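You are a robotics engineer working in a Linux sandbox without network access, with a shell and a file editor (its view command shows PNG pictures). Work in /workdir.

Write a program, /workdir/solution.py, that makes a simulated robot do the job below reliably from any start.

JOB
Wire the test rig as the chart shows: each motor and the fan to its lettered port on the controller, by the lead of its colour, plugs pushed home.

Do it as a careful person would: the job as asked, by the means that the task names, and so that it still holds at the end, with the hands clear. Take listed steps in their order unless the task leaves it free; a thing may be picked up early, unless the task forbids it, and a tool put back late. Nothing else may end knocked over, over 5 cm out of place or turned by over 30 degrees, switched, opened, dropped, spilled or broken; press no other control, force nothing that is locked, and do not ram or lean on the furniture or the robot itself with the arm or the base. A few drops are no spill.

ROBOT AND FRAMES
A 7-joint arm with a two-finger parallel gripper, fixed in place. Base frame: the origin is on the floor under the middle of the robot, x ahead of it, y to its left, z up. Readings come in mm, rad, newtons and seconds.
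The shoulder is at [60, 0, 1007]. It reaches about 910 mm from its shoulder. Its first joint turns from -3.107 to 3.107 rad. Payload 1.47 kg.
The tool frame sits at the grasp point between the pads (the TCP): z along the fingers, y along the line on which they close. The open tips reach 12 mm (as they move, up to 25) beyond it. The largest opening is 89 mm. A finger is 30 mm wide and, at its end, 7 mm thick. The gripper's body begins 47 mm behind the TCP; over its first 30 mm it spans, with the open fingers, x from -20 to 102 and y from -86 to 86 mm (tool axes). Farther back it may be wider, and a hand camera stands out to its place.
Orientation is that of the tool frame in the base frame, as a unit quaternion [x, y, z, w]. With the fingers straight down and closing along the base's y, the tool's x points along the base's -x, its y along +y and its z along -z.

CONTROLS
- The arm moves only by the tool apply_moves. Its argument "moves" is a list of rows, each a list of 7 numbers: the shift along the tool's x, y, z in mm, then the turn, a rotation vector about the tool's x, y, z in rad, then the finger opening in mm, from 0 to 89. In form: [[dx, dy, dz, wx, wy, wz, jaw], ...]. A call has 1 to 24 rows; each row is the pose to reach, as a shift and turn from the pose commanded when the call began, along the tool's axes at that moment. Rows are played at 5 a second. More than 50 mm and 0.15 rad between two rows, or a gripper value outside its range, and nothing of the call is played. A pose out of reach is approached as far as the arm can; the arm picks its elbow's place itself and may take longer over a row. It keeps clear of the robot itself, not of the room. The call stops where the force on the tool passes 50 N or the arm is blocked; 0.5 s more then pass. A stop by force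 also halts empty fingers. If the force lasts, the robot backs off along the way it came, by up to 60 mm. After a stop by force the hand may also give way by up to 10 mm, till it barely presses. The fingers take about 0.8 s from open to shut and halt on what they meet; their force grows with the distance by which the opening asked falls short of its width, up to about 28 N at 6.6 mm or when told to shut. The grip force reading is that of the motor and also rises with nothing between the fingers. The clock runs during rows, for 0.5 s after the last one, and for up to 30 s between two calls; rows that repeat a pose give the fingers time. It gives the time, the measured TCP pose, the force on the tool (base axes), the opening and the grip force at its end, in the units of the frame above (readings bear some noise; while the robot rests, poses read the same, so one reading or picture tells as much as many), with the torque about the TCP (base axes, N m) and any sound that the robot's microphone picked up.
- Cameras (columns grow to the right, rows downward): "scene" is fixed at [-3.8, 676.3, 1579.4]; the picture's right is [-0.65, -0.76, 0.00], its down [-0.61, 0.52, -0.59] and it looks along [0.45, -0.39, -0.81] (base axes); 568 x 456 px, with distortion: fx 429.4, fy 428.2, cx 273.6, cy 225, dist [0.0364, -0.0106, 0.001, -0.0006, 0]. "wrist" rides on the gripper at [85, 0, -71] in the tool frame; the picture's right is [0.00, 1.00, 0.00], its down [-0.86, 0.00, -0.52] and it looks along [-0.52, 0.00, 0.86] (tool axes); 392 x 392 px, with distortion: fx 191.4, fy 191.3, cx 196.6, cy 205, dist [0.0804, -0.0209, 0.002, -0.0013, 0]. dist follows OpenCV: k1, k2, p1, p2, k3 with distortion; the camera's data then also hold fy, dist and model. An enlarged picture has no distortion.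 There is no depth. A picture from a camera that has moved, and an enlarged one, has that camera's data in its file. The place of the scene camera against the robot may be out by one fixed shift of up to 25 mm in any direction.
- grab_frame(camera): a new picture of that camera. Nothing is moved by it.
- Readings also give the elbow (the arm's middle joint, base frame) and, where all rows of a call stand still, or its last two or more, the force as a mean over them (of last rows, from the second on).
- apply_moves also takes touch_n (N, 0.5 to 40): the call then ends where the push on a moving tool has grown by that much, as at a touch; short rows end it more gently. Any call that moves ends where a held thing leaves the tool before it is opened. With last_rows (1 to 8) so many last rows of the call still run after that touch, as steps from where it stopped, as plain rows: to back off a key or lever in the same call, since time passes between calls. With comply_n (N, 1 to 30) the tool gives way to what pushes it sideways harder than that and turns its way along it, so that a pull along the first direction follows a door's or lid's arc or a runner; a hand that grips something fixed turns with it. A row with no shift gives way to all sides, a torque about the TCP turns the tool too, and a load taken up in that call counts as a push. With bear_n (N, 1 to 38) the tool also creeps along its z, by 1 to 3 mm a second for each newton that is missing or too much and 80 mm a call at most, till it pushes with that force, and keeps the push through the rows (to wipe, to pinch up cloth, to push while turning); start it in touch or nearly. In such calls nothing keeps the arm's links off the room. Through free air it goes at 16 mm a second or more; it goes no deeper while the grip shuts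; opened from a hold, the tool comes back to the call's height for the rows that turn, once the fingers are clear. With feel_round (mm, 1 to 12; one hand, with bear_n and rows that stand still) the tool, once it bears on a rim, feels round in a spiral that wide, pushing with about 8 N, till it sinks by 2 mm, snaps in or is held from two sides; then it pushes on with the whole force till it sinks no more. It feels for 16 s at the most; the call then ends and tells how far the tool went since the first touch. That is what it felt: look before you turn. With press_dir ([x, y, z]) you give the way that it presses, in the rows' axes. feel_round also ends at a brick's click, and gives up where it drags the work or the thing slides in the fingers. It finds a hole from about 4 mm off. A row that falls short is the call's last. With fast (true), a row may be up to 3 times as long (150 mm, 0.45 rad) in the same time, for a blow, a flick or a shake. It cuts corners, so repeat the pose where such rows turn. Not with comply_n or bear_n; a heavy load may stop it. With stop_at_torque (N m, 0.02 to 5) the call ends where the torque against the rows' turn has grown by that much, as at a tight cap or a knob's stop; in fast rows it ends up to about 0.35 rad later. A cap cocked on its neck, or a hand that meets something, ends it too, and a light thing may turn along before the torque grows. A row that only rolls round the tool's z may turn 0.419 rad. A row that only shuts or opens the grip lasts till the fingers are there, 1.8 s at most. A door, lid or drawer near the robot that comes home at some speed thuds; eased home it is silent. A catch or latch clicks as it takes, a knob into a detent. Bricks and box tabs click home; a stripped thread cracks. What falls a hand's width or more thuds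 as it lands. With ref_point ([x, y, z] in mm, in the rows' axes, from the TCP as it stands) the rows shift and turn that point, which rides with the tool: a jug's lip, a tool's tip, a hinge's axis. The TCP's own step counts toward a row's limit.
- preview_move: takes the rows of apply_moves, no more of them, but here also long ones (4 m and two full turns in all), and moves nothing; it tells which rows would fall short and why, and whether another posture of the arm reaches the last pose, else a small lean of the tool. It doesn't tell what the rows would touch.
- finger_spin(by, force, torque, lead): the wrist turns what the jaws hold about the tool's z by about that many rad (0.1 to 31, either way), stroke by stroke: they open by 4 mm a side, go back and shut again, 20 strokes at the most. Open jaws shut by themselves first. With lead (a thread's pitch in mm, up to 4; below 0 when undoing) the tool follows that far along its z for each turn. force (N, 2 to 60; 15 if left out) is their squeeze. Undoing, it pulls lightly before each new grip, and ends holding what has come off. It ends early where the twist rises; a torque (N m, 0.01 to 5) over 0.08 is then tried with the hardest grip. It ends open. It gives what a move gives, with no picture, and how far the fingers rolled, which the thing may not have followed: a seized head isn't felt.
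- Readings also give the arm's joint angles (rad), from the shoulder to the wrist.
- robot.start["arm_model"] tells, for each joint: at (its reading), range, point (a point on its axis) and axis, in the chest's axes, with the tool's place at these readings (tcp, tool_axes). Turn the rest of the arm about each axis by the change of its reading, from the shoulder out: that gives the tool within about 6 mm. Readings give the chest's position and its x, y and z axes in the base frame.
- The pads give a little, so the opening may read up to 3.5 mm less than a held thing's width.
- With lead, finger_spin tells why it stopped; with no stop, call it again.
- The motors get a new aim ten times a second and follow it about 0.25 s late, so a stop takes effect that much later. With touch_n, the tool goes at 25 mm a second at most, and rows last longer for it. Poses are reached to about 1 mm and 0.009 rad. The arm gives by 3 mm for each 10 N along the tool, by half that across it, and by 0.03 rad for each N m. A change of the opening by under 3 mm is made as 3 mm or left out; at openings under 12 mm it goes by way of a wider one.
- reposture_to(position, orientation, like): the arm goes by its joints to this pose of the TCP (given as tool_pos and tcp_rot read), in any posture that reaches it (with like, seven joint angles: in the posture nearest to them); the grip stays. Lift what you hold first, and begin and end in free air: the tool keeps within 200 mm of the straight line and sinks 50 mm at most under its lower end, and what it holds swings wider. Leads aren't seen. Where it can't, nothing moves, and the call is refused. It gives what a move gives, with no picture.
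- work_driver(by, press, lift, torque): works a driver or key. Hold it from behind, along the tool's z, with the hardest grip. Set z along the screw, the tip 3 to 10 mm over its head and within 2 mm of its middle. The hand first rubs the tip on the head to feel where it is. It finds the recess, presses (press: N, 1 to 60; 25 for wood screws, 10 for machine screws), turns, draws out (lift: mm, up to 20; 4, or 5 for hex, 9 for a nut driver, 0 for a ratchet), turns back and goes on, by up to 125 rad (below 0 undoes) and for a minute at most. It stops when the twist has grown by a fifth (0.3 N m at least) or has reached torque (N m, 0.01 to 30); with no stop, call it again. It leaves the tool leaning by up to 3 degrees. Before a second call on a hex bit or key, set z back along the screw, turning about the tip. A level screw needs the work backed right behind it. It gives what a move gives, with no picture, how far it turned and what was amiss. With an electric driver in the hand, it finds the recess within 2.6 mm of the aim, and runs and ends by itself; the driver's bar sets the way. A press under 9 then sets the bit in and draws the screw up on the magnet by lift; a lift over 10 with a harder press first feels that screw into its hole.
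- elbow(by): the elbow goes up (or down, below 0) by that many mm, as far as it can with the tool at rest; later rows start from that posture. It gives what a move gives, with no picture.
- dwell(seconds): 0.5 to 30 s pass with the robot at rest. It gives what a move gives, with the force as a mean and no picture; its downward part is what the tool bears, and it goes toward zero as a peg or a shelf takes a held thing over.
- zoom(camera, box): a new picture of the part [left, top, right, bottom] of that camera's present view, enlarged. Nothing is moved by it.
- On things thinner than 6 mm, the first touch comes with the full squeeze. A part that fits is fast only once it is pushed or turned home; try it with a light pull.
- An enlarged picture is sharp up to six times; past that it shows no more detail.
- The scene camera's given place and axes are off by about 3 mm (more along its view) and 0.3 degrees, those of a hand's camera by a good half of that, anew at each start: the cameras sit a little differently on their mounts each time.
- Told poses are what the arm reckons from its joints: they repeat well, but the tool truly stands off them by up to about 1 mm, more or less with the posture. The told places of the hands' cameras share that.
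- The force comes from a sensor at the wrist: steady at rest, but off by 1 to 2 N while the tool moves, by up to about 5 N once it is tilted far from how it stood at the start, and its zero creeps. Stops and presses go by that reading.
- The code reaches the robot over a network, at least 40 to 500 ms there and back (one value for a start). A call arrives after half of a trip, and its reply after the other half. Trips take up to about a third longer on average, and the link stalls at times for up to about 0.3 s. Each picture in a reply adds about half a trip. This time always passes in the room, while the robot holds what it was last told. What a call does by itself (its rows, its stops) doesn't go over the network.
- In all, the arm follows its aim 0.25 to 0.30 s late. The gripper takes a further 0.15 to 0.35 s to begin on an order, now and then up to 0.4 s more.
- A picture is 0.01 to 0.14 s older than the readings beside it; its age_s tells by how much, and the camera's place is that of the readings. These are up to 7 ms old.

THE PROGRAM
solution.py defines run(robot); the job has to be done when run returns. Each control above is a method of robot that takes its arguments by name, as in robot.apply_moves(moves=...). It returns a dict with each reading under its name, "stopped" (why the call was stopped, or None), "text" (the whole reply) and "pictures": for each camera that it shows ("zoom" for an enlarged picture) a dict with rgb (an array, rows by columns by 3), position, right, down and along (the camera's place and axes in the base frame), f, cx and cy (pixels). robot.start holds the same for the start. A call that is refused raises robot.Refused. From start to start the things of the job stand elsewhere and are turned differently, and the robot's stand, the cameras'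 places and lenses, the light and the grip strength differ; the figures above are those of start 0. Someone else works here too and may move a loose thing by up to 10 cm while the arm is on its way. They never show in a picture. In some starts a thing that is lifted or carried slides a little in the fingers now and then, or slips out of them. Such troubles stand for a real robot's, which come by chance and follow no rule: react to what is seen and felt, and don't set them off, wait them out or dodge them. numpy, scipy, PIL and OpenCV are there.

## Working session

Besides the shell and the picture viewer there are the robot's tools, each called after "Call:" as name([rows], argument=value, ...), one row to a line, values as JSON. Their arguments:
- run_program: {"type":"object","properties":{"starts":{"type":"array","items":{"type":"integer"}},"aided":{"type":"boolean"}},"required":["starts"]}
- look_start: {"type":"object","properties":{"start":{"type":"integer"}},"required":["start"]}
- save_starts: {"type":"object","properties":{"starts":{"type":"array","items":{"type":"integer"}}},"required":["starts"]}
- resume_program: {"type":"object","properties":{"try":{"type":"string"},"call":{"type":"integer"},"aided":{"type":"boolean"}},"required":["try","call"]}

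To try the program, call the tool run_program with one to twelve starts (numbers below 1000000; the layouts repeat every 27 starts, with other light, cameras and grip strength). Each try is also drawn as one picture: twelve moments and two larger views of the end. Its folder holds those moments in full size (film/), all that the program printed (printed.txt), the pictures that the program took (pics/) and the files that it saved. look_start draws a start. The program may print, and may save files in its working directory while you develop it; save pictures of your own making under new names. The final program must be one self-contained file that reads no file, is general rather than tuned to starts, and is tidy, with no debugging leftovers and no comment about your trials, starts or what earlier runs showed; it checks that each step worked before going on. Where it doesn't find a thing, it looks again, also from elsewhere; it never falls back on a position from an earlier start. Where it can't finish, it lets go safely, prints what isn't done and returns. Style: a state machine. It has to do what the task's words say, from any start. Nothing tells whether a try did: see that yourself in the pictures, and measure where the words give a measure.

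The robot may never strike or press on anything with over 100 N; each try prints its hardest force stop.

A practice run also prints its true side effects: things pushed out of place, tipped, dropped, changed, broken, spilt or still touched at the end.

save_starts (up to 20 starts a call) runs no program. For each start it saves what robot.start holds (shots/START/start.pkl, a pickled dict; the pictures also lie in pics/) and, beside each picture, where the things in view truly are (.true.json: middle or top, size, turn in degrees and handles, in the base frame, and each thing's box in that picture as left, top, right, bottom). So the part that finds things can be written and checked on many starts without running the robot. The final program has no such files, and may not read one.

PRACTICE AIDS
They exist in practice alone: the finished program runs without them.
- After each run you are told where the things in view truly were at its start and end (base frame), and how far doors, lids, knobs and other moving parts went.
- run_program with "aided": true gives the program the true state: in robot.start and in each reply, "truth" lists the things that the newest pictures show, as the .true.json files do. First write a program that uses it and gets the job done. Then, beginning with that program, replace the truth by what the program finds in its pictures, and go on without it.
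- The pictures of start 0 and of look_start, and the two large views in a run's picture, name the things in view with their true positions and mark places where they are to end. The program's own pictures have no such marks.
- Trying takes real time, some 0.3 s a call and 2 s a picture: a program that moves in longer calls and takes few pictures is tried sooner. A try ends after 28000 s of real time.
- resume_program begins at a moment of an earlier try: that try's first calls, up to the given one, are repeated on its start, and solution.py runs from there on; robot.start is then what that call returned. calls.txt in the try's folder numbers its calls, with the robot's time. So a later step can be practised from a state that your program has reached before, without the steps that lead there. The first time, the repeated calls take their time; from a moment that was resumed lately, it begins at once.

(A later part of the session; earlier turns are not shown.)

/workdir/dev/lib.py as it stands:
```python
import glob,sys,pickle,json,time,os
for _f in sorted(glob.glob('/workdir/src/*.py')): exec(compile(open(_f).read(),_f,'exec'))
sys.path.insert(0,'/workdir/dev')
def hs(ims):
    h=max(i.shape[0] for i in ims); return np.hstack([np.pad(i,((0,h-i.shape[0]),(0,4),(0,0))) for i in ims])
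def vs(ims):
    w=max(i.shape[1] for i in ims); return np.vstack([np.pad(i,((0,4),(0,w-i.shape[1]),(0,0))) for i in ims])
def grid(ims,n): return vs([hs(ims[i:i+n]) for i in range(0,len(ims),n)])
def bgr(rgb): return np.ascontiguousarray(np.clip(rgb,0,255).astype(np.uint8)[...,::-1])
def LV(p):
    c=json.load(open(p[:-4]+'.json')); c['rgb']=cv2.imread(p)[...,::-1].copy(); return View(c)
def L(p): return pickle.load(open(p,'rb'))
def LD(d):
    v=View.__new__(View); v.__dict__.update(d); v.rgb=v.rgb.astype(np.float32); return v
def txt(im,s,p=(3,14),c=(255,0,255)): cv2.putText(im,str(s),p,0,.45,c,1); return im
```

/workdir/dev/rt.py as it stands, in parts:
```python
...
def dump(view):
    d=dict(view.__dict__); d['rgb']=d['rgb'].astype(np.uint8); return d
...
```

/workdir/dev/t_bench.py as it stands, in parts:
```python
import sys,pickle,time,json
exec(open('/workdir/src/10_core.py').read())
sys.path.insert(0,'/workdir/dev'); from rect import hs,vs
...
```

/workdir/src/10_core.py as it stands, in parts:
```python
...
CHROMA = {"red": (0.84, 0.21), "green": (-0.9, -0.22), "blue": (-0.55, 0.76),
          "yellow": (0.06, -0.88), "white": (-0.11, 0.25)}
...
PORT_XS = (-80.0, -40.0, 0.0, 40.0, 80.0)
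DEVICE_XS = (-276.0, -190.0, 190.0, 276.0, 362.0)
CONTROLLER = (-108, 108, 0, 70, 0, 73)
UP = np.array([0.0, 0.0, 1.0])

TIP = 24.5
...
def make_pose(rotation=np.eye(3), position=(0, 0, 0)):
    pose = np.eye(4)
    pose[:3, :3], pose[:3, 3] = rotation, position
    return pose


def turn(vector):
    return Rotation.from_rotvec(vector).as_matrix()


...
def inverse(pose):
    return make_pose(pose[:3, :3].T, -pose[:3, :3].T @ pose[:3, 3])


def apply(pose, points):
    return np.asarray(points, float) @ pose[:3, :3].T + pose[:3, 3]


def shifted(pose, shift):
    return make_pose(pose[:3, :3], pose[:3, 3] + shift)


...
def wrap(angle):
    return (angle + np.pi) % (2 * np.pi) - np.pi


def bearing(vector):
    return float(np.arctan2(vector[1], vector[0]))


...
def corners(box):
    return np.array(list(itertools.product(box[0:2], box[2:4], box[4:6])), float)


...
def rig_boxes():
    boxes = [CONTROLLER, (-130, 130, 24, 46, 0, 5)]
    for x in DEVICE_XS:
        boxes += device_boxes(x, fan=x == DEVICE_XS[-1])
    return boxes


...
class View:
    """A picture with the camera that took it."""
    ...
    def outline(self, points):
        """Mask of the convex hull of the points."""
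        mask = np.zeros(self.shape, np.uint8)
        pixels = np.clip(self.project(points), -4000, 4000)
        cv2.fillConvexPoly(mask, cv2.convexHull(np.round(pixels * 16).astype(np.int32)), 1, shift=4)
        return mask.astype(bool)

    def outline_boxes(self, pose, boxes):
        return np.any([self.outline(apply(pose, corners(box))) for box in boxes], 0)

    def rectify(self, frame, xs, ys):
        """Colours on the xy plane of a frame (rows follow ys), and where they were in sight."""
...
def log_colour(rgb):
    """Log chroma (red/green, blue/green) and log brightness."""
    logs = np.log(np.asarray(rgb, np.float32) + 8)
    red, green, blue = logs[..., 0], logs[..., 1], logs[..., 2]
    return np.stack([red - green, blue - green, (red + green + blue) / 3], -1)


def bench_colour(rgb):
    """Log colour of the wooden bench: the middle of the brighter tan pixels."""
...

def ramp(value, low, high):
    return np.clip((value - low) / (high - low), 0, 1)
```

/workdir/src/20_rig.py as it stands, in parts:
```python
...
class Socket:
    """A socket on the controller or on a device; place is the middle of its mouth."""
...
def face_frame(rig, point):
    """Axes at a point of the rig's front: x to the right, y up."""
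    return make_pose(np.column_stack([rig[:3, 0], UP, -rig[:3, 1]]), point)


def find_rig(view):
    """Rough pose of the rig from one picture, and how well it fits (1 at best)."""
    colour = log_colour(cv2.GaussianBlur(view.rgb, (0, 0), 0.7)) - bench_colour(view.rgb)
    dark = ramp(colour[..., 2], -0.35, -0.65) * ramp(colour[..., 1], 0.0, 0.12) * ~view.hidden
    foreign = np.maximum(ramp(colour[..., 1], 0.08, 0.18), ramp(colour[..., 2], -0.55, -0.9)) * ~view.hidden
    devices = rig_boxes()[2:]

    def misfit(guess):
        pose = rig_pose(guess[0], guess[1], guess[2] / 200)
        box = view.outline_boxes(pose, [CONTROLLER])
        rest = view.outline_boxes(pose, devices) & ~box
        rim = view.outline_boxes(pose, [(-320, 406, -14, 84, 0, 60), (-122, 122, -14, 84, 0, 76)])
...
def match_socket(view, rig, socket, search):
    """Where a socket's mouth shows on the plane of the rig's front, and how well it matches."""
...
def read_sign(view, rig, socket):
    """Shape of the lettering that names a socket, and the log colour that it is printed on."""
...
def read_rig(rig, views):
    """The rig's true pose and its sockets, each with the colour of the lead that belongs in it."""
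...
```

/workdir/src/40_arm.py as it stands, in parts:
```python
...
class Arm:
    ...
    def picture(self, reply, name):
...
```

View /workdir/v/a.png

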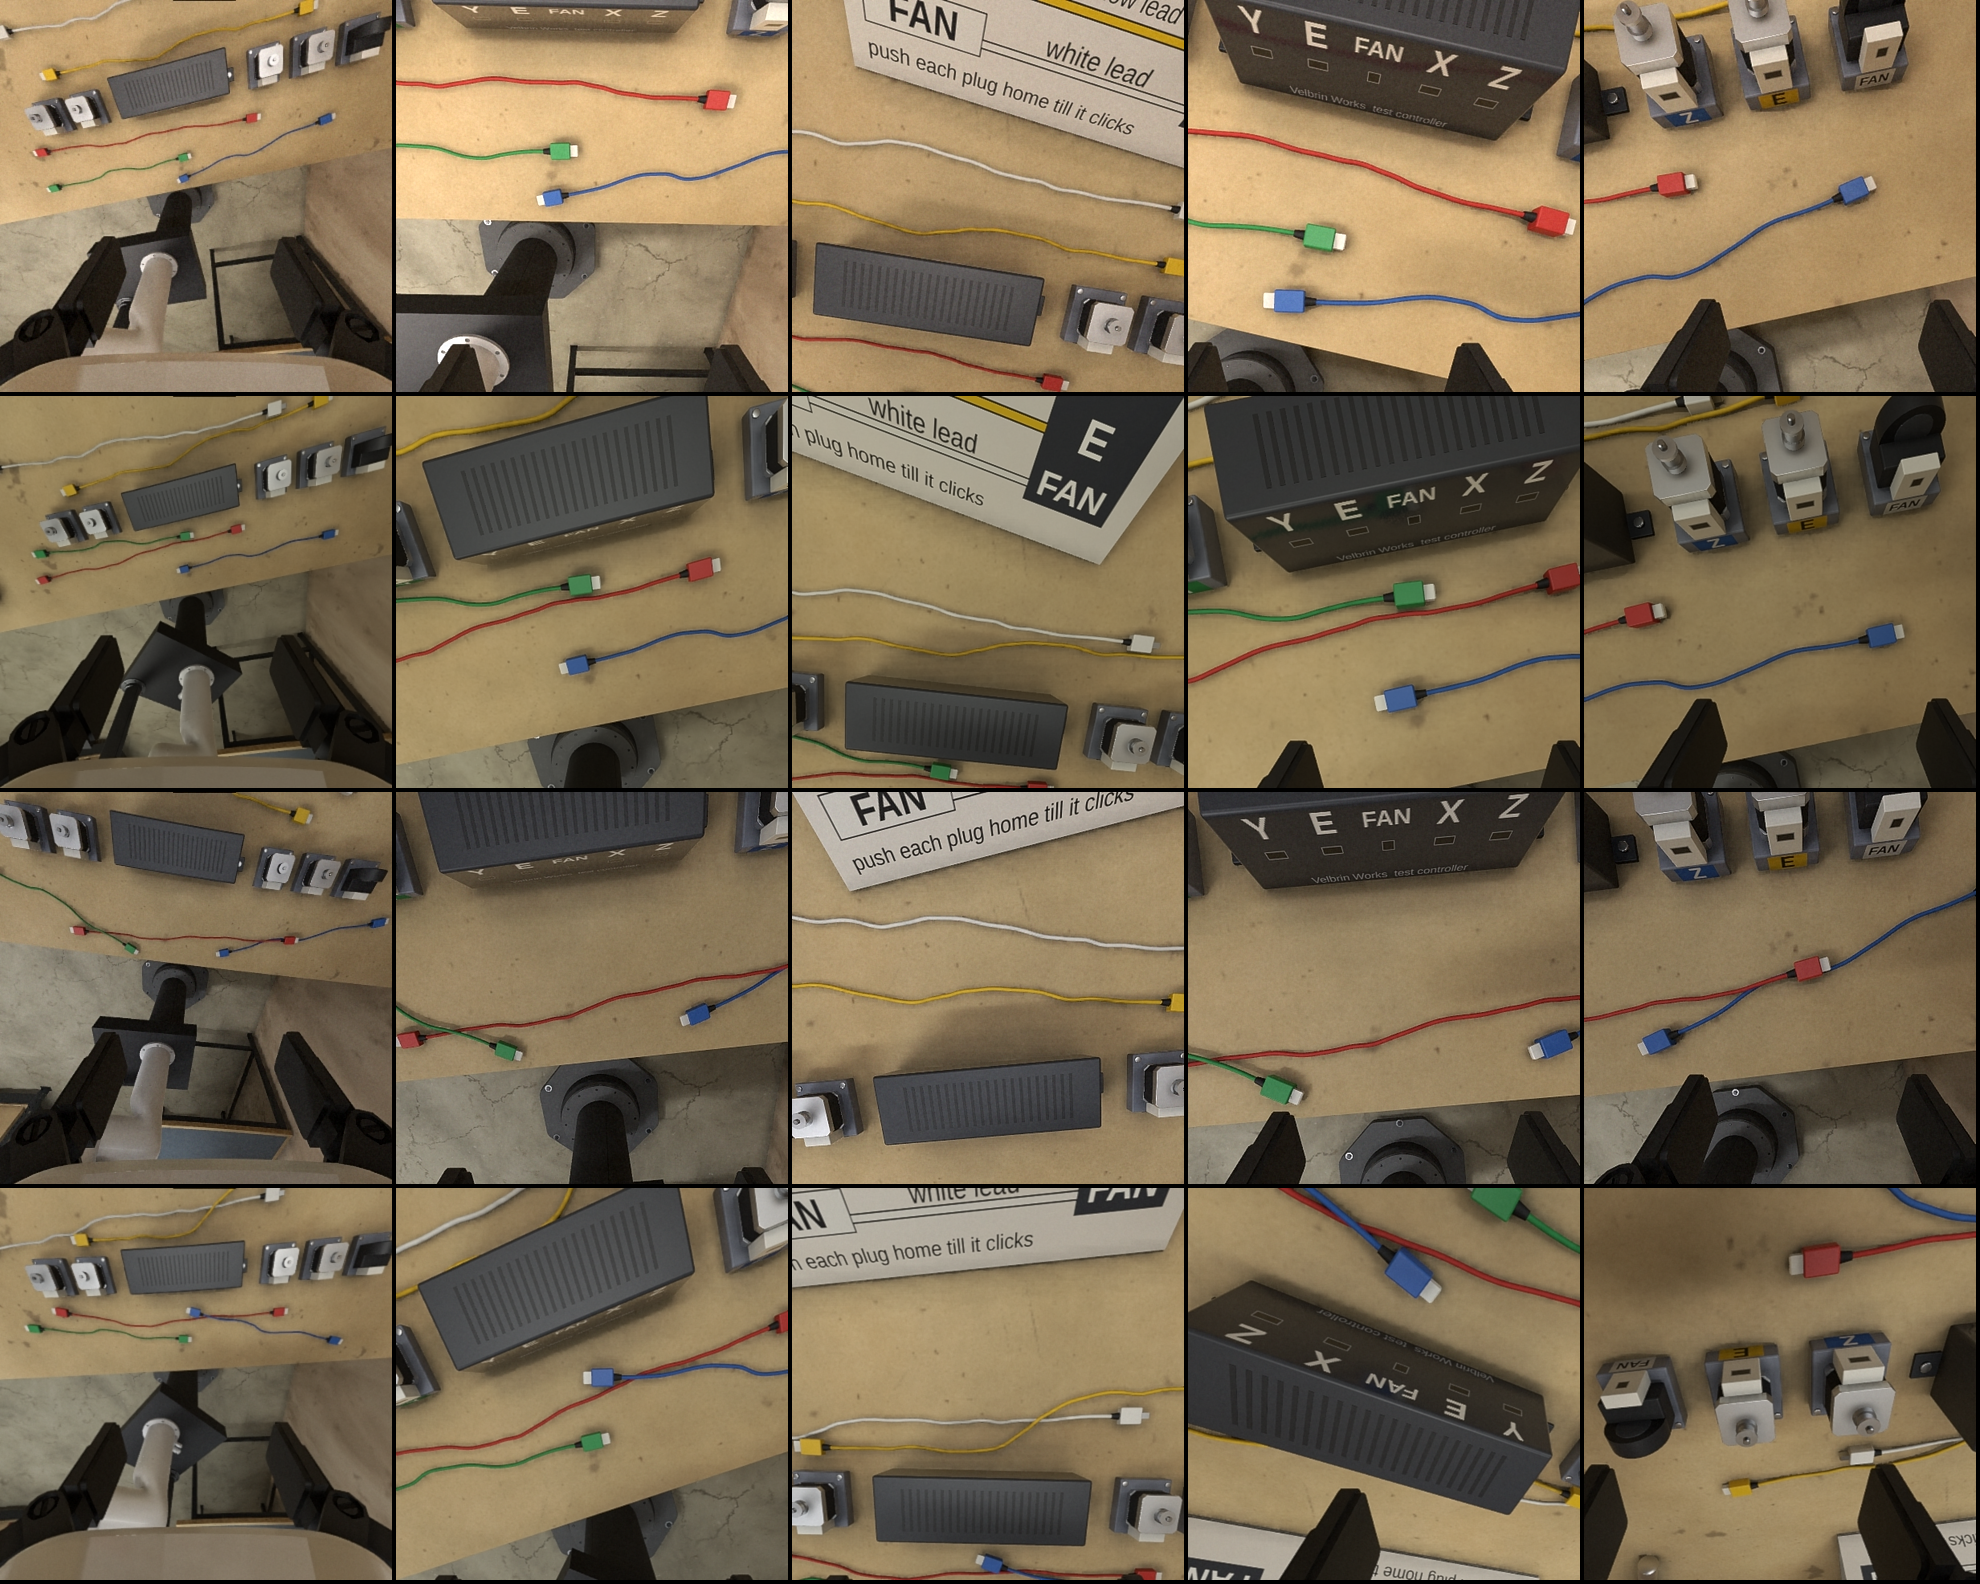

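```bash
cd /workdir; cat > dev/t.py <<'E'
exec(open('/workdir/dev/lib.py').read())
np.set_printoptions(suppress=True,precision=2,linewidth=200)
R=L('dev/rigs.pkl')
def st(v,rig,tag):
    c=log_colour(v.rgb)-bench_colour(v.rgb); m=v.outline(apply(rig,corners((-70,70,25,45,72,72))))
    print(tag,bench_colour(v.rgb),np.percentile(c[m],[10,50,90],axis=0).T.round(2).tolist())
for s in (7,0,25,6):
    o=L(f'runs/011_start{s}/out.pkl'); st(LD(o['top']),o['rig'],s)
for i in (2,3,7,9,14,20,25,8):
    st(View(L(f'shots/{i}/start.pkl')['pictures']['scene']),R[i],'sc%d'%i)
E
python3 dev/t.py | cut -c1-220
```

```text
7 [ 0.18 -0.32  5.03] [[-0.16, -0.13, -0.05], [0.17, 0.3, 0.32], [-0.57, -0.36, -0.3]]
0 [ 0.13 -0.35  4.79] [[-0.16, -0.15, -0.13], [0.31, 0.32, 0.33], [-0.57, -0.44, -0.36]]
25 [ 0.14 -0.28  4.78] [[-0.18, -0.15, -0.13], [0.3, 0.32, 0.34], [-0.64, -0.47, -0.41]]
6 [ 0.14 -0.3   4.9 ] [[-0.16, -0.15, -0.14], [0.3, 0.31, 0.32], [-0.48, -0.38, -0.3]]
sc2 [ 0.2  -0.37  4.86] [[-0.15, -0.14, -0.12], [0.3, 0.32, 0.33], [-0.6, -0.47, -0.41]]
sc3 [ 0.16 -0.3   5.02] [[-0.16, -0.15, -0.12], [0.3, 0.32, 0.33], [-0.79, -0.66, -0.58]]
sc7 [ 0.21 -0.36  5.09] [[-0.13, -0.12, -0.1], [0.28, 0.31, 0.32], [-1.02, -0.86, -0.74]]
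sc9 [ 0.12 -0.29  4.95] [[-0.14, -0.14, -0.12], [0.3, 0.31, 0.32], [-1.0, -0.88, -0.78]]
sc14 [ 0.18 -0.33  5.  ] [[-0.15, -0.14, -0.12], [0.31, 0.33, 0.34], [-0.88, -0.78, -0.7]]
sc20 [ 0.12 -0.26  4.9 ] [[-0.14, -0.12, -0.11], [0.3, 0.31, 0.33], [-0.95, -0.86, -0.78]]
sc25 [ 0.17 -0.27  4.9 ] [[-0.14, -0.13, -0.12], [0.24, 0.26, 0.27], [-1.0, 0.31, 0.52]]
sc8 [ 0.15 -0.3   4.89] [[-0.11, -0.1, -0.08], [0.25, 0.27, 0.29], [-0.94, -0.86, -0.8]]
```

```bash
cd /workdir; python3 - <<'E'
s=open('/workdir/src/20_rig.py').read()
s=s.replace("dark = ramp(colour[..., 2], -0.35, -0.65) * ramp(colour[..., 1], 0.0, 0.12) * ~view.hidden","dark = ramp(colour[..., 2], -0.1, -0.3) * ramp(colour[..., 1], 0.02, 0.16) * ~view.hidden")
open('/workdir/src/20_rig.py','w').write(s)
E
cat > dev/t.py <<'E'
exec(open('/workdir/dev/lib.py').read())
np.set_printoptions(suppress=True,precision=2,linewidth=200)
ims=[]
for s in (7,0,25,6):
    o=L(f'runs/011_start{s}/out.pkl')
    r,sc=find_rig(LD(o['top'])); print(s,r[:2,3],np.degrees(bearing(r[:3,1])),sc)
    views=[LD(o['face%d'%i]) for i in range(3)]
    try: rig,so=read_rig(r,views)
    except Setback as e:
        print(e); rig=r; so=[Socket(apply(rig,[x,0,40]),x in(0,362),x in PORT_XS) for x in DEVICE_XS+PORT_XS]
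    print(rig[:2,3],np.degrees(bearing(rig[:3,1])))
    print([(k.colour[:1],int(k.square),*np.round(apply(inverse(rig),k.place)[:2],1).tolist()) for k in so])
    row=[];sh=[];scs=[]
    for k in so:
        v=min(views,key=lambda c:abs((c.origin-k.place)@rig[:3,0]))
        row.append(bgr(v.rectify(face_frame(rig,k.place),np.arange(-20,20,.25),np.arange(35,-45,-.25))[0])); sh.append(read_sign(v,rig,k)[0]); scs.append(match_socket(v,rig,k,(12,16))[1])
    sh=np.array(sh); print((sh[:5]@sh[5:].T).round(2).tolist()); print(np.array(scs))
    ims.append(hs(row))
cv2.imwrite('v/a.png',vs(ims))
R=L('dev/rigs.pkl')
for i in range(27):
    r,sc=find_rig(View(L(f'shots/{i}/start.pkl')['pictures']['scene'])); print(i,(r[:2,3]-R[i][:2,3]).round(),round(sc,2),end='; '); R[i]=r
pickle.dump(R,open('dev/rigs.pkl','wb'))
E
python3 dev/t.py
```

```text
7 [ 516.59 -187.03] -0.06373350402016299 0.950549840927124
[ 517.46 -183.68] 0.02760753646822132
[('r', 0, -273.9, -0.6), ('g', 0, -189.9, -0.5), ('b', 0, 191.4, -0.0), ('y', 0, 275.4, -0.2), ('w', 1, 364.2, -0.5), ('g', 0, -79.1, 0.3), ('y', 0, -39.5, 0.4), ('w', 1, -0.1, 0.4), ('r', 0, 39.6, 0.4), ('b', 0, 79.1, 0.4)]
[[0.33, 0.49, 0.49, 0.98, 0.61], [1.0, 0.35, 0.37, 0.26, 0.25], [0.29, 0.58, 0.47, 0.65, 0.99], [0.31, 0.98, 0.35, 0.48, 0.56], [0.43, 0.41, 0.94, 0.53, 0.45]]
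[0.98 0.99 0.99 0.99 1.   0.88 0.87 0.95 0.87 0.88]
0 [499.73 308.4 ] 45.01615030024249 0.9670529961585999
[499.16 307.54] 45.01841092375845
[('r', 0, -275.2, 0.2), ('g', 0, -190.0, 0.2), ('b', 0, 189.3, 0.0), ('y', 0, 274.6, 0.1), ('w', 1, 364.9, 0.1), ('g', 0, -80.2, -0.2), ('y', 0, -40.1, -0.1), ('w', 1, -0.0, -0.1), ('r', 0, 40.1, -0.2), ('b', 0, 80.2, -0.2)]
[[0.35, 0.49, 0.49, 0.96, 0.58], [0.99, 0.34, 0.38, 0.21, 0.18], [0.3, 0.55, 0.5, 0.66, 0.92], [0.31, 0.95, 0.32, 0.48, 0.52], [0.31, 0.25, 0.81, 0.49, 0.44]]
[0.98 0.99 0.99 0.99 1.   0.89 0.88 0.95 0.89 0.9 ]
25 [619.89 -36.65] 0.15029456587997353 0.961586594581604
[619.03 -36.19] 0.07220010733895356
[('r', 0, -274.6, 0.5), ('g', 0, -189.0, 0.7), ('b', 0, 188.7, 0.0), ('y', 0, 274.3, 0.3), ('w', 1, 365.1, 0.4), ('g', 0, -80.5, -0.6), ('y', 0, -40.3, -0.4), ('w', 1, -0.1, -0.3), ('r', 0, 40.3, -0.3), ('b', 0, 80.5, -0.3)]
[[0.37, 0.49, 0.5, 0.96, 0.59], [0.99, 0.33, 0.37, 0.21, 0.16], [0.34, 0.52, 0.46, 0.64, 0.81], [0.35, 0.81, 0.3, 0.52, 0.43], [0.38, 0.37, 0.98, 0.49, 0.47]]
[0.99 0.99 0.99 0.99 0.99 0.92 0.9  0.92 0.89 0.91]
6 [ 273.42 -391.27] -44.782938685394654 0.9575858116149902
[ 272.79 -390.91] -44.9758264192547
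[('r', 0, -272.5, -0.2), ('g', 0, -189.3, -0.1), ('b', 0, 192.7, -0.1), ('y', 0, 276.1, -0.0), ('w', 1, 364.2, -0.1), ('g', 0, -78.3, 0.1), ('y', 0, -39.1, 0.2), ('w', 1, 0.0, 0.2), ('r', 0, 39.2, 0.1), ('b', 0, 78.3, 0.1)]
[[0.27, 0.51, 0.46, 1.0, 0.63], [0.99, 0.37, 0.37, 0.29, 0.28], [0.3, 0.6, 0.45, 0.67, 0.94], [0.33, 0.9, 0.37, 0.45, 0.53], [0.34, 0.28, 0.58, 0.49, 0.45]]
[0.98 0.98 0.98 0.98 0.99 0.83 0.84 0.95 0.83 0.82]
0 [ 0. -0.] 0.91; 1 [0. 0.] 0.83; 2 [1. 1.] 0.91; 3 [1. 1.] 0.84; 4 [ 0. -0.] 0.84; 5 [0. 0.] 0.86; 6 [-0. -1.] 0.86; 7 [1. 0.] 0.79; 8 [2. 1.] 0.85; 9 [0. 0.] 0.88; 10 [-0.  0.] 0.84; 11 [343. 313.] 0.88; 12 [1. 0.] 0.87; 13 [-0. -0.] 0.88; 14 [1. 1.] 0.84; 15 [1. 1.] 0.88; 16 [-0. -0.] 0.87; 17 [0. 0.] 0.86; 18 [-2. -1.] 0.85; 19 [0. 0.] 0.79; 20 [1. 1.] 0.87; 21 [0. 1.] 0.89; 22 [2. 0.] 0.88; 23 [-0.  0.] 0.84; 24 [1. 1.] 0.85; 25 [ 1. -1.] 0.7; 26 [1. 0.] 0.84; 
```

View /workdir/v/a.png

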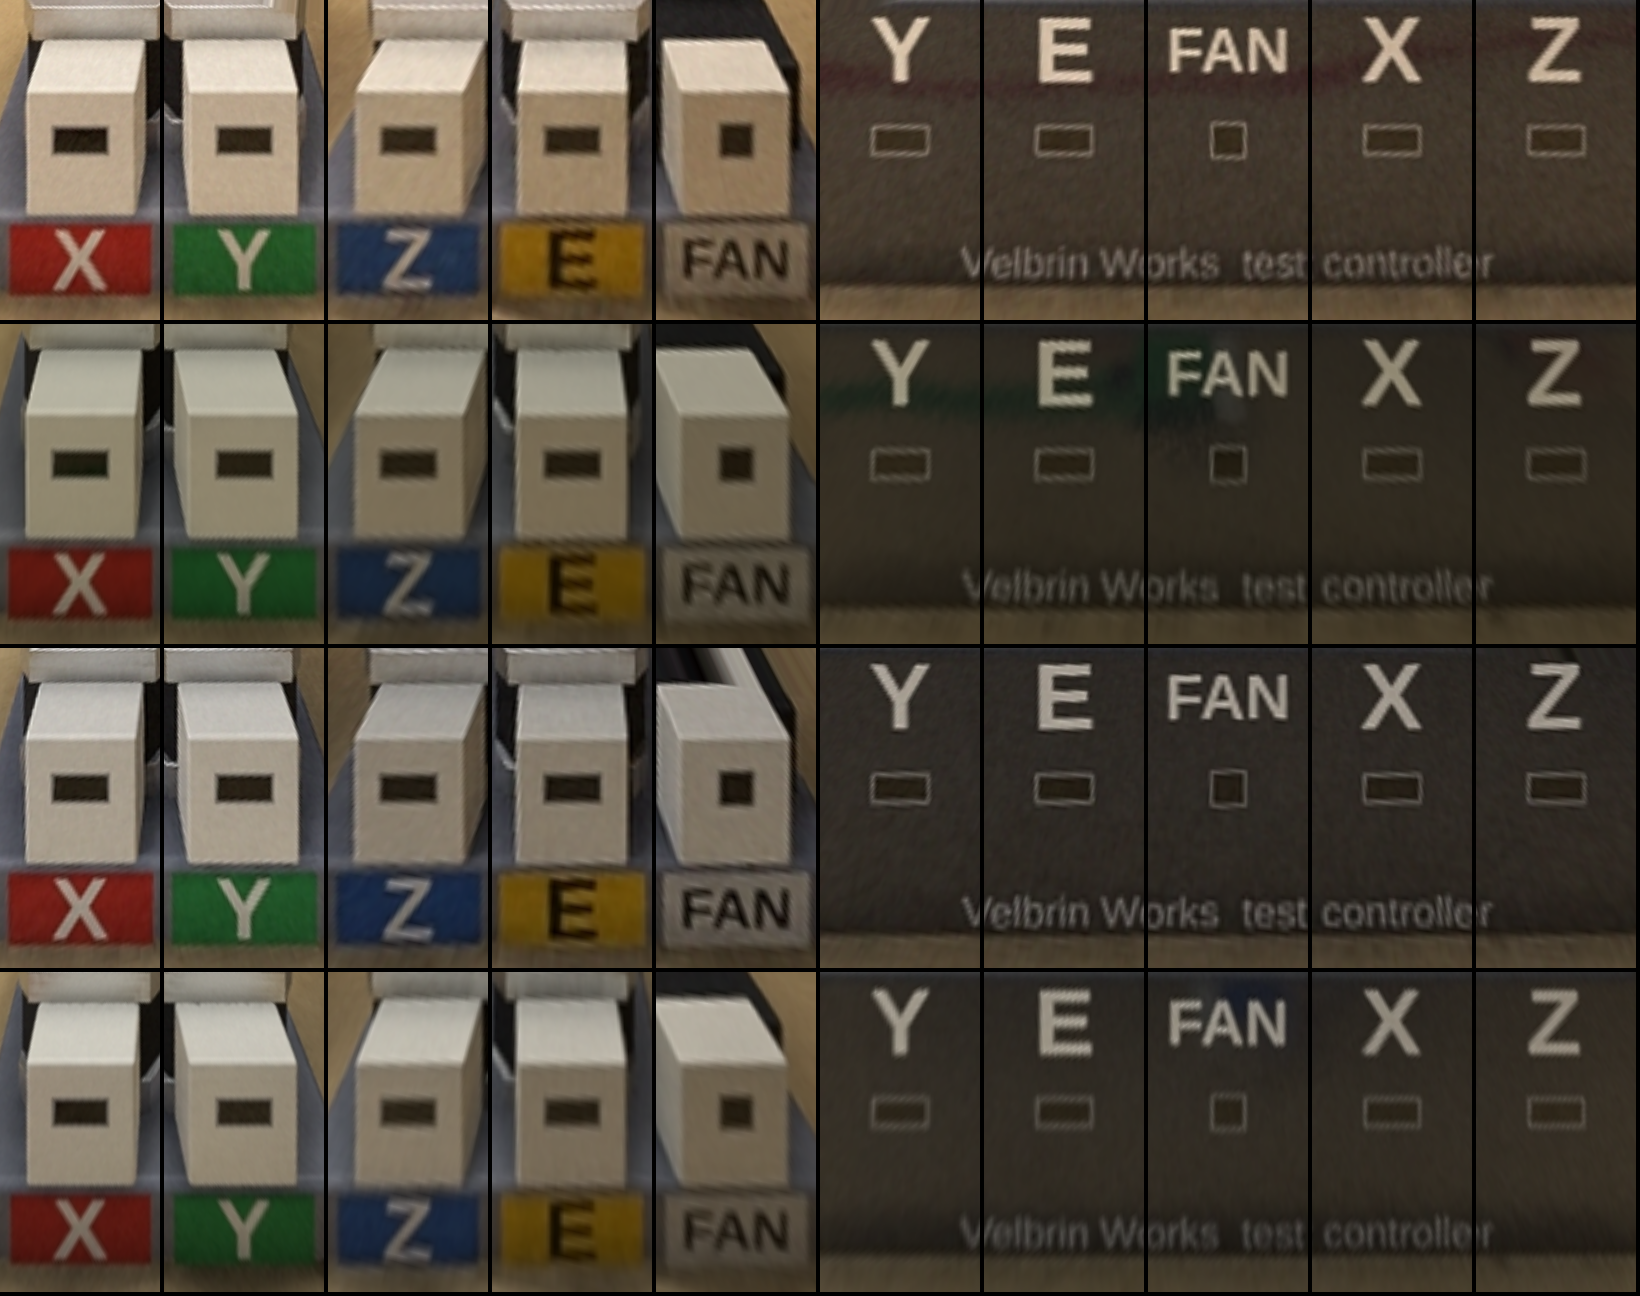

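```bash
cd /workdir; sed -i 's/DEVICE_XS = (-276.0, -190.0, 190.0, 276.0, 362.0)/DEVICE_XS = (-275.0, -190.0, 190.0, 275.0, 365.0)/' src/10_core.py
python3 - <<'E'
s=open('/workdir/src/10_core.py').read()
s=s.replace('''def ramp(value, low, high):
    return np.clip((value - low) / (high - low), 0, 1)
''','''def ramp(value, low, high):
    return np.clip((value - low) / (high - low), 0, 1)


def tint(colour, name):
    """How far log colours, taken against the bench, look like the named one (0 to 1)."""
    if name == "black":
        return ramp(colour[..., 2], -0.55, -0.9) * ramp(np.linalg.norm(colour[..., :2], axis=-1), 0.6, 0.45)
    hue = np.array(CHROMA[name])
    share = colour[..., :2] @ hue / (hue @ hue)
    stray = abs(colour[..., :2] @ [hue[1], -hue[0]]) / (hue @ hue)
    if name == "white":
        return (ramp(share, 0.3, 0.6) * ramp(share, 2.0, 1.6) * ramp(stray, 0.75, 0.5)
                * ramp(colour[..., 2], -0.45, -0.2))
    lowest = 0.55 if name == "blue" else 0.3
    return ramp(share, lowest, lowest + 0.2) * ramp(stray / np.maximum(share, 0.3), 0.55, 0.35)
''')
s=s.replace("UP = np.array([0.0, 0.0, 1.0])\n","BENCH = (-560, 640, -200, 380)\nUP = np.array([0.0, 0.0, 1.0])\n")
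open('/workdir/src/10_core.py','w').write(s)
E
cat > src/35_map.py <<'E'


# ---------------------------------------------------------------- the plan of the bench

def disc(radius):
    return cv2.getStructuringElement(cv2.MORPH_ELLIPSE, (2 * radius + 1,) * 2)


def patch(*boxes):
    """Points spread over flat boxes (x0, x1, y0, y1)."""
    return np.array([point for x0, x1, y0, y1 in boxes for point in itertools.product(
        np.linspace(x0, x1, int((x1 - x0) / 3.5) + 1), np.linspace(y0, y1, int((y1 - y0) / 3.5) + 1))])


class Plan:
    """The bench from above in rig axes, one cell to the mm, pieced together from pictures."""

    xs = np.arange(BENCH[0], BENCH[1] + 40.0)
    ys = np.arange(BENCH[2] - 60, BENCH[3] + 0.0)

    def __init__(self, rig, sockets):
        self.rig, self.sockets = rig, sockets
        self.colour = np.zeros((len(self.ys), len(self.xs), 3), np.float32)

    def cells(self, box):
        return (slice(*np.searchsorted(self.ys, box[2:4])), slice(*np.searchsorted(self.xs, box[0:2])))

    def sample(self, layer, points):
        column = np.clip(np.round(points[..., 0] - self.xs[0]).astype(int), 0, len(self.xs) - 1)
        row = np.clip(np.round(points[..., 1] - self.ys[0]).astype(int), 0, len(self.ys) - 1)
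        return layer[row, column]

    def fixtures(self):
        """Boxes of the rig and of the plugs that sit in it."""
        seats = [apply(inverse(self.rig), socket.place)[0] for socket in self.sockets if socket.filled]
        return rig_boxes() + [(x - 9, x + 9, -33, 0, 34, 46) for x in seats]

    def paint(self, view, box):
        """Take the part of the bench within the box from this picture."""
        rows, columns = self.cells(box)
        view.hidden |= view.outline_boxes(self.rig, np.add(self.fixtures(), (-2, 2, -1.5, 2, 0, 2)))
        colours, seen = view.rectify(shifted(self.rig, 5 * UP), self.xs[columns], self.ys[rows])
        self.colour[rows, columns] = (log_colour(colours) - bench_colour(view.rgb)) * seen[..., None]

    def bulk(self):
        """Mask of the large things that stand on the bench, such as the chart."""
        foreign = (np.linalg.norm(self.colour[..., :2], axis=-1) > 0.15) | (self.colour[..., 2] < -0.8)
        foreign[self.ys < BENCH[2] + 5] = False
        solid = cv2.morphologyEx(foreign.astype(np.uint8), cv2.MORPH_CLOSE, disc(1))
        return cv2.morphologyEx(solid, cv2.MORPH_OPEN, disc(18)) > 0

    def heights(self):
        """Height of all that the hand has to keep clear of; large things are taken to be steep."""
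        padded = np.pad(self.bulk(), 1, mode="edge")
        heights = np.minimum(ndimage.distance_transform_edt(padded, sampling=(2, 8))[1:-1, 1:-1], 280)
        heights[:, self.xs > BENCH[1]] = 1000
        for box in self.fixtures():
            heights[self.cells(box)] = np.maximum(heights[self.cells(box)], box[5])
        return heights.astype(np.float32)

    def cords(self, colours):
        """How far each cell is covered by a lead of one of these colours."""
        cover = np.max([tint(self.colour, name) for name in colours], 0).astype(np.float32)
        cover[self.ys < BENCH[2] - 5] = 0
        return cover

    def plugs(self, name, box=BENCH):
        """Loose plugs of a colour within the box, as (score, pose), the likeliest first."""
        own = tint(self.colour, name).astype(np.float32) * ~self.bulk()
        black, white = tint(self.colour, "black"), tint(self.colour, "white")
        core = np.zeros(own.shape, bool)
        core[self.cells(box)] = cv2.blur(own, (11, 11))[self.cells(box)] > 0.72
        rows, columns = np.nonzero(core[::2, ::2])
        spots = np.column_stack([self.xs[2 * columns], self.ys[2 * rows]])
        headings = np.radians(np.arange(0, 360, 6))
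        spins = np.array([turn(UP * heading)[:2, :2] for heading in headings])

        def mean(layer, *boxes):
            offsets = np.einsum("hij,pj->hpi", spins, patch(*boxes))
            return self.sample(layer, spots[:, None, None] + offsets).mean(-1)

        body = mean(own, (-10.5, 10.5, -5.5, 5.5)) * (0.75 + 0.25 * mean(own, (-10.5, 10.5, -8, -8), (-10.5, 10.5, 8, 8)))
        around = mean(own, (-12, 12, -15, -15), (-12, 12, 15, 15), (-16, -16, -10, 10), (16, 16, 8, 12), (16, 16, -12, -8))
        tail, nose = mean(black, (-18.5, -15, -1.75, 1.75)), mean(white, (15, 18.5, -1.75, 1.75))
        scores = body * (1 - around) * (0.25 + 0.5 * tail + 0.25 * nose)
        found = []
        while scores.size and scores.max() > 0.3 and len(found) < 4:
            spot, heading = np.unravel_index(np.argmax(scores), scores.shape)
            found.append((float(scores.max()), self.rig @ make_pose(turn(UP * headings[heading]), (*spots[spot], 6))))
            scores[np.linalg.norm(spots - spots[spot], axis=1) < 16] = 0
        return found
E
cat > dev/t.py <<'E'
exec(open('/workdir/dev/lib.py').read())
np.set_printoptions(suppress=True,precision=2,linewidth=200)
ims=[]
COL=dict(red=(0,0,255),green=(0,200,0),blue=(255,80,0),yellow=(0,220,255),white=(255,255,255),black=(120,0,120))
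for s in (7,0,25,6):
    o=L(f'runs/011_start{s}/out.pkl')
    r,sc=find_rig(LD(o['top'])); rig,so=read_rig(r,[LD(o['face%d'%i]) for i in range(3)])
    P=Plan(rig,so)
    for i,(x,y) in enumerate([(-340,-90),(20,-90),(380,-90),(380,180),(20,180),(-340,180)]):
        P.paint(LD(o['tile%d'%i]),(x-180-40*(x<0),x+180+80*(x>100),y-135-40*(y<0),y+135+60*(y>0)))
    im=np.full(P.colour.shape,70,np.uint8)
    for c in COL:
        t=tint(P.colour,c)[...,None]; im=(im*(1-t)+t*COL[c]).astype(np.uint8)
    H=P.heights(); im[H>0]=im[H>0]//2+np.array([60,0,60],np.uint8)
    im=np.ascontiguousarray(im[::-1]); T=json.load(open(f'shots/{s}/pics/000_scene.true.json'))['things']; t0=time.time()
    for c in CHROMA:
        out=[]
        for sc,p in P.plugs(c):
            l=inverse(rig)@p; q=lambda a:tuple(int(v) for v in (apply(l,a)[0]-P.xs[0],P.ys[-1]-apply(l,a)[1]))
            cv2.line(im,q([0,0,0]),q([35,0,0]),(255,0,255),1)
            tt=min([t for t in T if t['name']==c+' plug'],key=lambda t:np.linalg.norm(t['centre']-p[:3,3]))
            out.append((round(sc,2),round(np.linalg.norm(tt['centre']-p[:3,3])),round(np.degrees(wrap(bearing(p[:3,0])-np.radians(tt['yaw']+90))))))
        print(s,c,out)
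    print(time.time()-t0); ims.append(cv2.resize(im,None,fx=.75,fy=.75,interpolation=cv2.INTER_AREA))
cv2.imwrite('v/a.png',grid(ims,2))
E
python3 dev/t.py
```

```text
7 red [(1.0, 3, -3), (0.97, 4, -3)]
7 green [(1.0, 3, -2), (0.99, 3, -2), (0.55, 213, -68), (0.43, 203, -86)]
7 blue [(0.95, 3, 1), (0.86, 3, -5)]
7 yellow [(0.93, 4, 0), (0.87, 2, 0)]
7 white [(1.0, 2, -4), (0.98, 1, 2)]
0.49219465255737305
0 red [(1.0, 1, -2), (1.0, 2, -2)]
0 green [(1.0, 2, -1), (1.0, 2, -1)]
0 blue [(1.0, 1, -1), (0.92, 1, -1)]
0 yellow [(0.95, 1, 1), (0.86, 3, -3)]
0 white [(1.0, 2, 3), (0.92, 1, 1)]
0.4648916721343994
25 red [(1.0, 4, 4), (0.92, 4, -2)]
25 green [(1.0, 2, -1), (1.0, 2, 2), (0.46, 118, -52), (0.33, 112, -52)]
25 blue [(0.95, 5, 0), (0.94, 2, 6)]
25 yellow [(1.0, 2, 1), (0.71, 3, -5)]
25 white [(1.0, 1, 3), (0.91, 4, -3), (0.56, 205, -3), (0.54, 175, 3)]
0.4365501403808594
6 red [(1.0, 1, 1), (0.99, 2, -1)]
6 green [(0.96, 1, 1), (0.96, 3, 1), (0.5, 196, -53), (0.4, 217, -59)]
6 blue [(0.93, 2, 0), (0.86, 1, -3)]
6 yellow [(0.97, 2, 1), (0.86, 3, 5)]
6 white [(1.0, 3, -2), (0.95, 3, -2)]
0.4597177505493164
```

View /workdir/v/a.png

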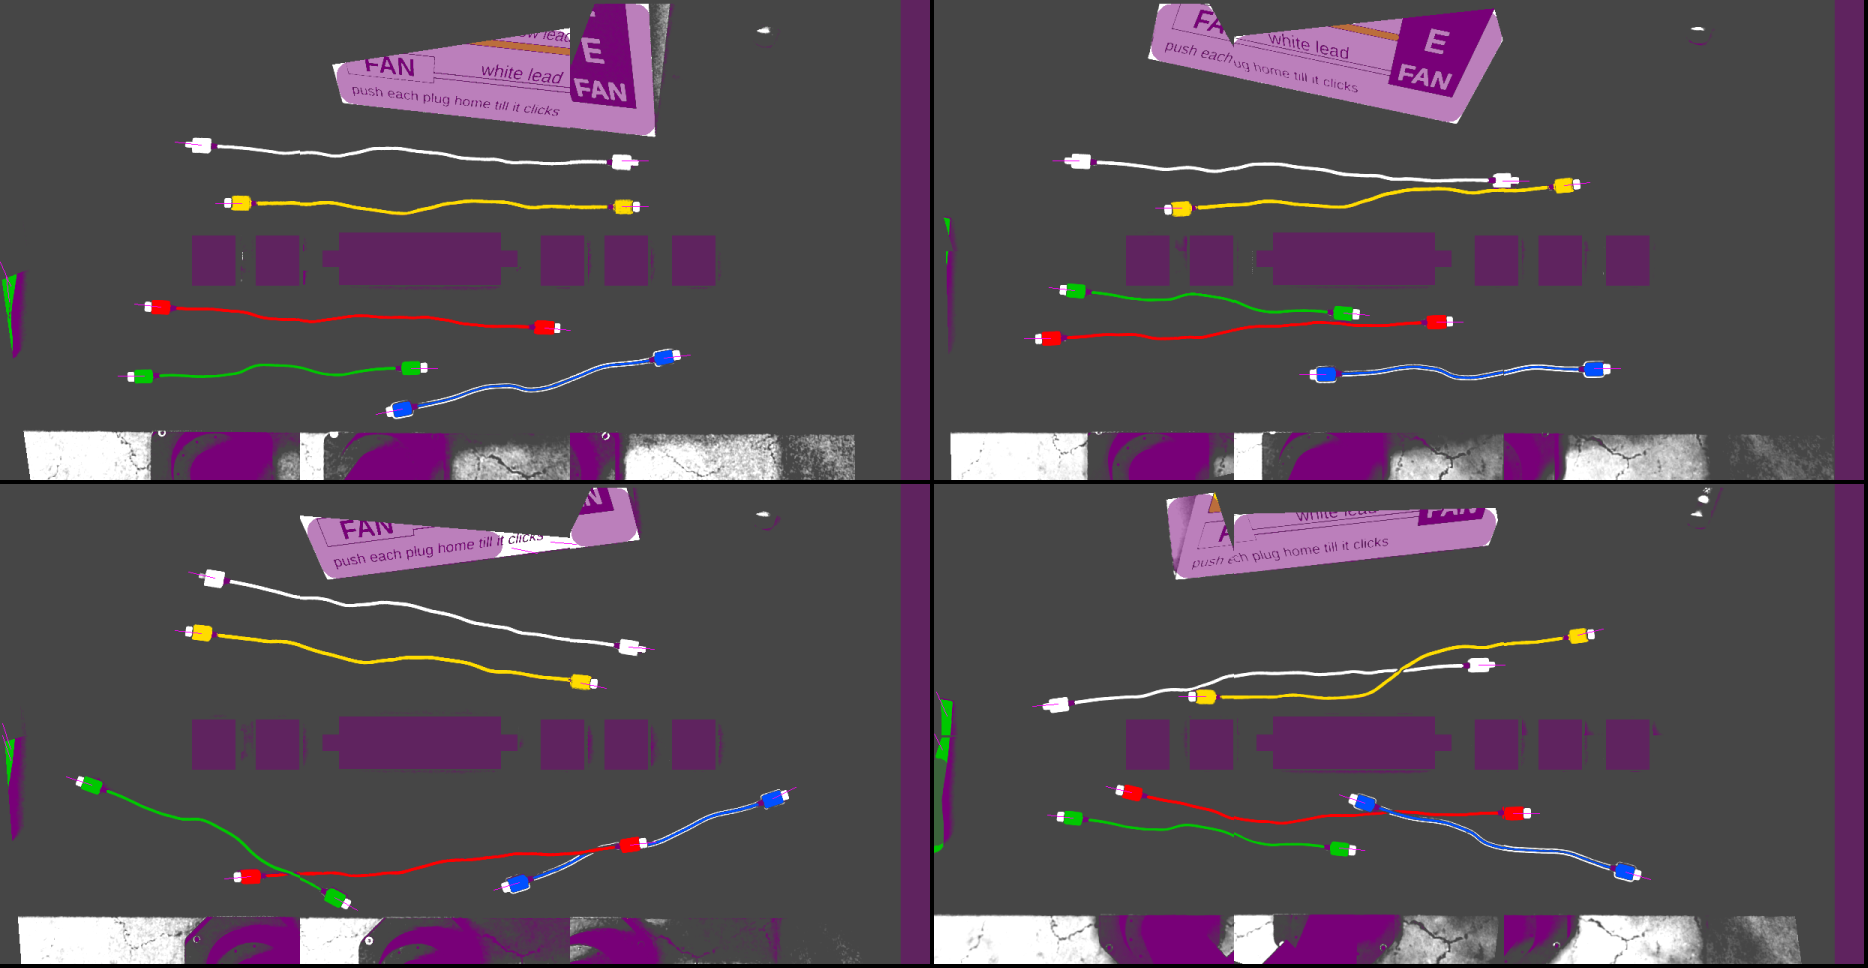

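```bash
cd /workdir; grep -v "mean force" runs/008_start7/printed.txt | sed -E 's/\[[-0-9. e]*\] F/F/' | cut -c1-110 | head -60
```

```text
go [481.3  90.  800.8] err [ 0.3  -0.35  0.49] F [0.5, 0.0, -0.6] w 18.2 None t 18.7 []
go [484.3  90.  800.8] err [-0.    0.15  0.29] F [0.5, 0.0, -0.5] w 18.2 None t 19.6 []
##### 0.5
go [486.3  90.  800.8] err [-0.5  -0.15  0.89] F [-3.3, 0.4, 4.0] w 18.2 None t 20.5 []
go [488.3  90.  800.8] err [-1.2   0.05  1.09] F [-2.9, 0.5, 2.6] w 18.2 None t 21.4 []
go [490.3  90.  800.8] err [-2.8   0.05  1.09] F [-6.2, 0.4, 4.9] w 18.2 None t 22.4 []
go [492.3  90.  800.8] err [-3.5  -0.35  1.19] F [-7.5, -0.3, 5.1] w 18.2 None t 23.3 []
go [494.3  90.  800.8] err [-4.8   0.05  1.29] F [-10.2, -0.8, 7.0] w 18.2 None t 24.3 []
go [496.3  90.  800.8] err [-6.2  -0.05  1.39] F [-13.3, -0.8, 8.4] w 18.2 None t 25.2 []
go [498.3  90.  800.8] err [-3.9  -0.05  1.39] F [-8.5, -0.2, 5.3] w 18.2 None t 26.1 []
   >> ['heard: snap']
go [500.3  90.  800.8] err [-5.8  -0.05  1.39] F [-13.1, -0.2, 8.2] w 18.2 None t 27.1 []
go [502.3  90.  800.8] err [-7.8  -0.05  1.39] F [-16.1, -0.3, 9.6] w 18.2 None t 28.0 []
go [504.3  90.  800.8] err [-9.6   0.05  1.39] F [-20.6, -1.5, 11.9] w 18.2 None t 28.9 []
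go [506.3  90.  800.8] err [-11.4    0.05   1.29] F [-22.9, -1.7, 13.1] w 18.2 None t 29.8 []
{'name': 'red plug', 'centre': [508.0, 90.0, 780.0], 'size': [18.0, 12.0, 42.0], 'yaw': -90.0, 'tilt': 90, 'fo
go [481.3  90.  800.8] err [-0.   -0.05 -0.11] F [0.9, -0.1, -0.5] w 18.2 None t 31.4 []
   >> ['heard: pop']
go [481.3  90.  801.5] err [-0.4   0.25 -0.11] F [0.6, 0.2, -0.7] w 18.2 None t 32.3 []
go [484.3  90.  801.5] err [-0.1  -0.15 -0.41] F [0.3, 0.0, -0.8] w 18.2 None t 33.3 []
##### 1.2
go [486.3  90.  801.5] err [-0.6  -0.05  0.09] F [-0.4, -0.1, -0.3] w 18.2 None t 34.2 []
go [488.3  90.  801.5] err [-1.8  -0.15  0.09] F [-2.6, 0.0, 0.5] w 18.2 None t 35.2 []
go [490.3  90.  801.5] err [-2.7  -0.15  0.09] F [-4.9, -0.1, 2.0] w 18.2 None t 36.1 []
go [492.3  90.  801.5] err [-4.4  -0.05  0.09] F [-7.3, -0.9, 3.3] w 18.2 None t 37.0 []
go [494.3  90.  801.5] err [-4.9  -0.25  0.29] F [-9.4, 0.3, 4.6] w 18.2 None t 37.9 []
go [496.3  90.  801.5] err [-6.1  -0.05  0.29] F [-12.4, -0.6, 6.1] w 18.2 None t 38.9 []
go [498.3  90.  801.5] err [-3.7   0.15  0.29] F [-8.2, -0.3, 3.3] w 18.2 None t 39.8 []
   >> ['heard: snap']
go [500.3  90.  801.5] err [-5.6   0.15  0.39] F [-12.2, -0.3, 5.7] w 18.2 None t 40.7 []
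go [502.3  90.  801.5] err [-7.5   0.15  0.49] F [-15.0, -0.4, 7.3] w 18.2 None t 41.6 []
go [504.3  90.  801.5] err [-9.4   0.15  0.59] F [-18.1, -0.5, 8.7] w 18.2 None t 42.6 []
go [506.3  90.  801.5] err [-11.3    0.25   0.59] F [-22.6, -1.5, 11.3] w 18.2 None t 43.5 []
{'name': 'red plug', 'centre': [508.0, 90.0, 780.0], 'size': [18.0, 12.0, 42.0], 'yaw': -90.0, 'tilt': 90, 'fo
go [481.3  90.  801.5] err [-0.3   0.05  0.29] F [0.8, 0.2, -0.8] w 18.2 None t 45.2 []
   >> ['heard: pop']
go [481.3  90.  800.3] err [-0.8   0.05  0.19] F [0.6, 0.2, -0.5] w 18.2 None t 46.1 []
go [484.3  90.  800.3] err [-0.1  -0.25  0.19] F [0.6, 0.3, -0.5] w 18.2 None t 47.0 []
##### 0
go [486.3  90.  800.3] err [-1.1   0.05  0.89] F [-1.1, 0.8, 1.8] w 18.2 None t 48.0 []
go [488.3  90.  800.3] err [-1.7   0.35  0.99] F [-2.7, -0.1, 3.4] w 18.2 None t 48.9 []
go [490.3  90.  800.3] err [-3.    0.25  0.99] F [-6.2, 0.5, 5.1] w 18.2 None t 49.8 []
go [492.3  90.  800.3] err [-4.3   0.15  1.19] F [-9.4, 0.3, 6.6] w 18.2 None t 50.8 []
go [494.3  90.  800.3] err [-4.9   0.15  1.09] F [-9.5, 0.3, 6.1] w 18.2 None t 51.7 []
go [496.3  90.  800.3] err [-6.3  -0.05  1.29] F [-11.2, 0.4, 7.3] w 18.2 None t 52.6 []
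go [498.3  90.  800.3] err [-7.6   0.15  1.29] F [-14.2, 0.3, 8.7] w 18.2 None t 53.6 []
go [500.3  90.  800.3] err [-5.6   0.05  1.19] F [-10.9, -0.4, 7.4] w 18.2 None t 54.5 []
   >> ['heard: snap']
go [502.3  90.  800.3] err [-7.6   0.15  1.29] F [-14.4, -1.0, 9.0] w 18.2 None t 55.4 []
go [504.3  90.  800.3] err [-9.4   0.05  1.39] F [-18.7, -0.1, 11.5] w 18.2 None t 56.3 []
go [506.3  90.  800.3] err [-11.3    0.15   1.49] F [-23.3, -0.9, 14.2] w 18.2 None t 57.3 []
{'name': 'red plug', 'centre': [508.0, 90.0, 780.0], 'size': [18.0, 12.0, 42.0], 'yaw': -90.0, 'tilt': 90, 'fo
go [481.3  90.  800.3] err [-0.8  -0.45  0.19] F [0.6, 0.1, -0.8] w 18.2 None t 59.0 []
   >> ['heard: pop']
```

```bash
cd /workdir; cat > dev/t.py <<'E'
exec(open('/workdir/dev/lib.py').read())
ims=[]
for n in ('gf18','gf30','gs18'):
    z=L(f'runs/005_start7/{n}.pkl'); v=View(z); p,R=z['tool']; T=make_pose(R,p)
    ax=(1,2) if n[1]=='f' else (0,2)
    F=T@make_pose(np.column_stack([np.eye(3)[ax[0]],np.eye(3)[2],np.cross(np.eye(3)[ax[0]],np.eye(3)[2])]))
    xs=np.arange(-130,130,.4); ys=np.arange(-200,60,.4)
    im=bgr(255*(v.rectify(F,xs,ys)[0]/255)**.6)
    for g in range(-120,130,20): cv2.line(im,(int((g+130)/.4),0),(int((g+130)/.4),650),(200,200,0),1); txt(im,g,(int((g+130)/.4),12))
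    for g in range(-200,60,20): cv2.line(im,(0,int((g+200)/.4)),(650,int((g+200)/.4)),(200,200,0),1); txt(im,g,(0,int((g+200)/.4)))
    ims.append(im)
cv2.imwrite('v/a.png',hs(ims))
E
python3 dev/t.py
```

```text
(no output)
```

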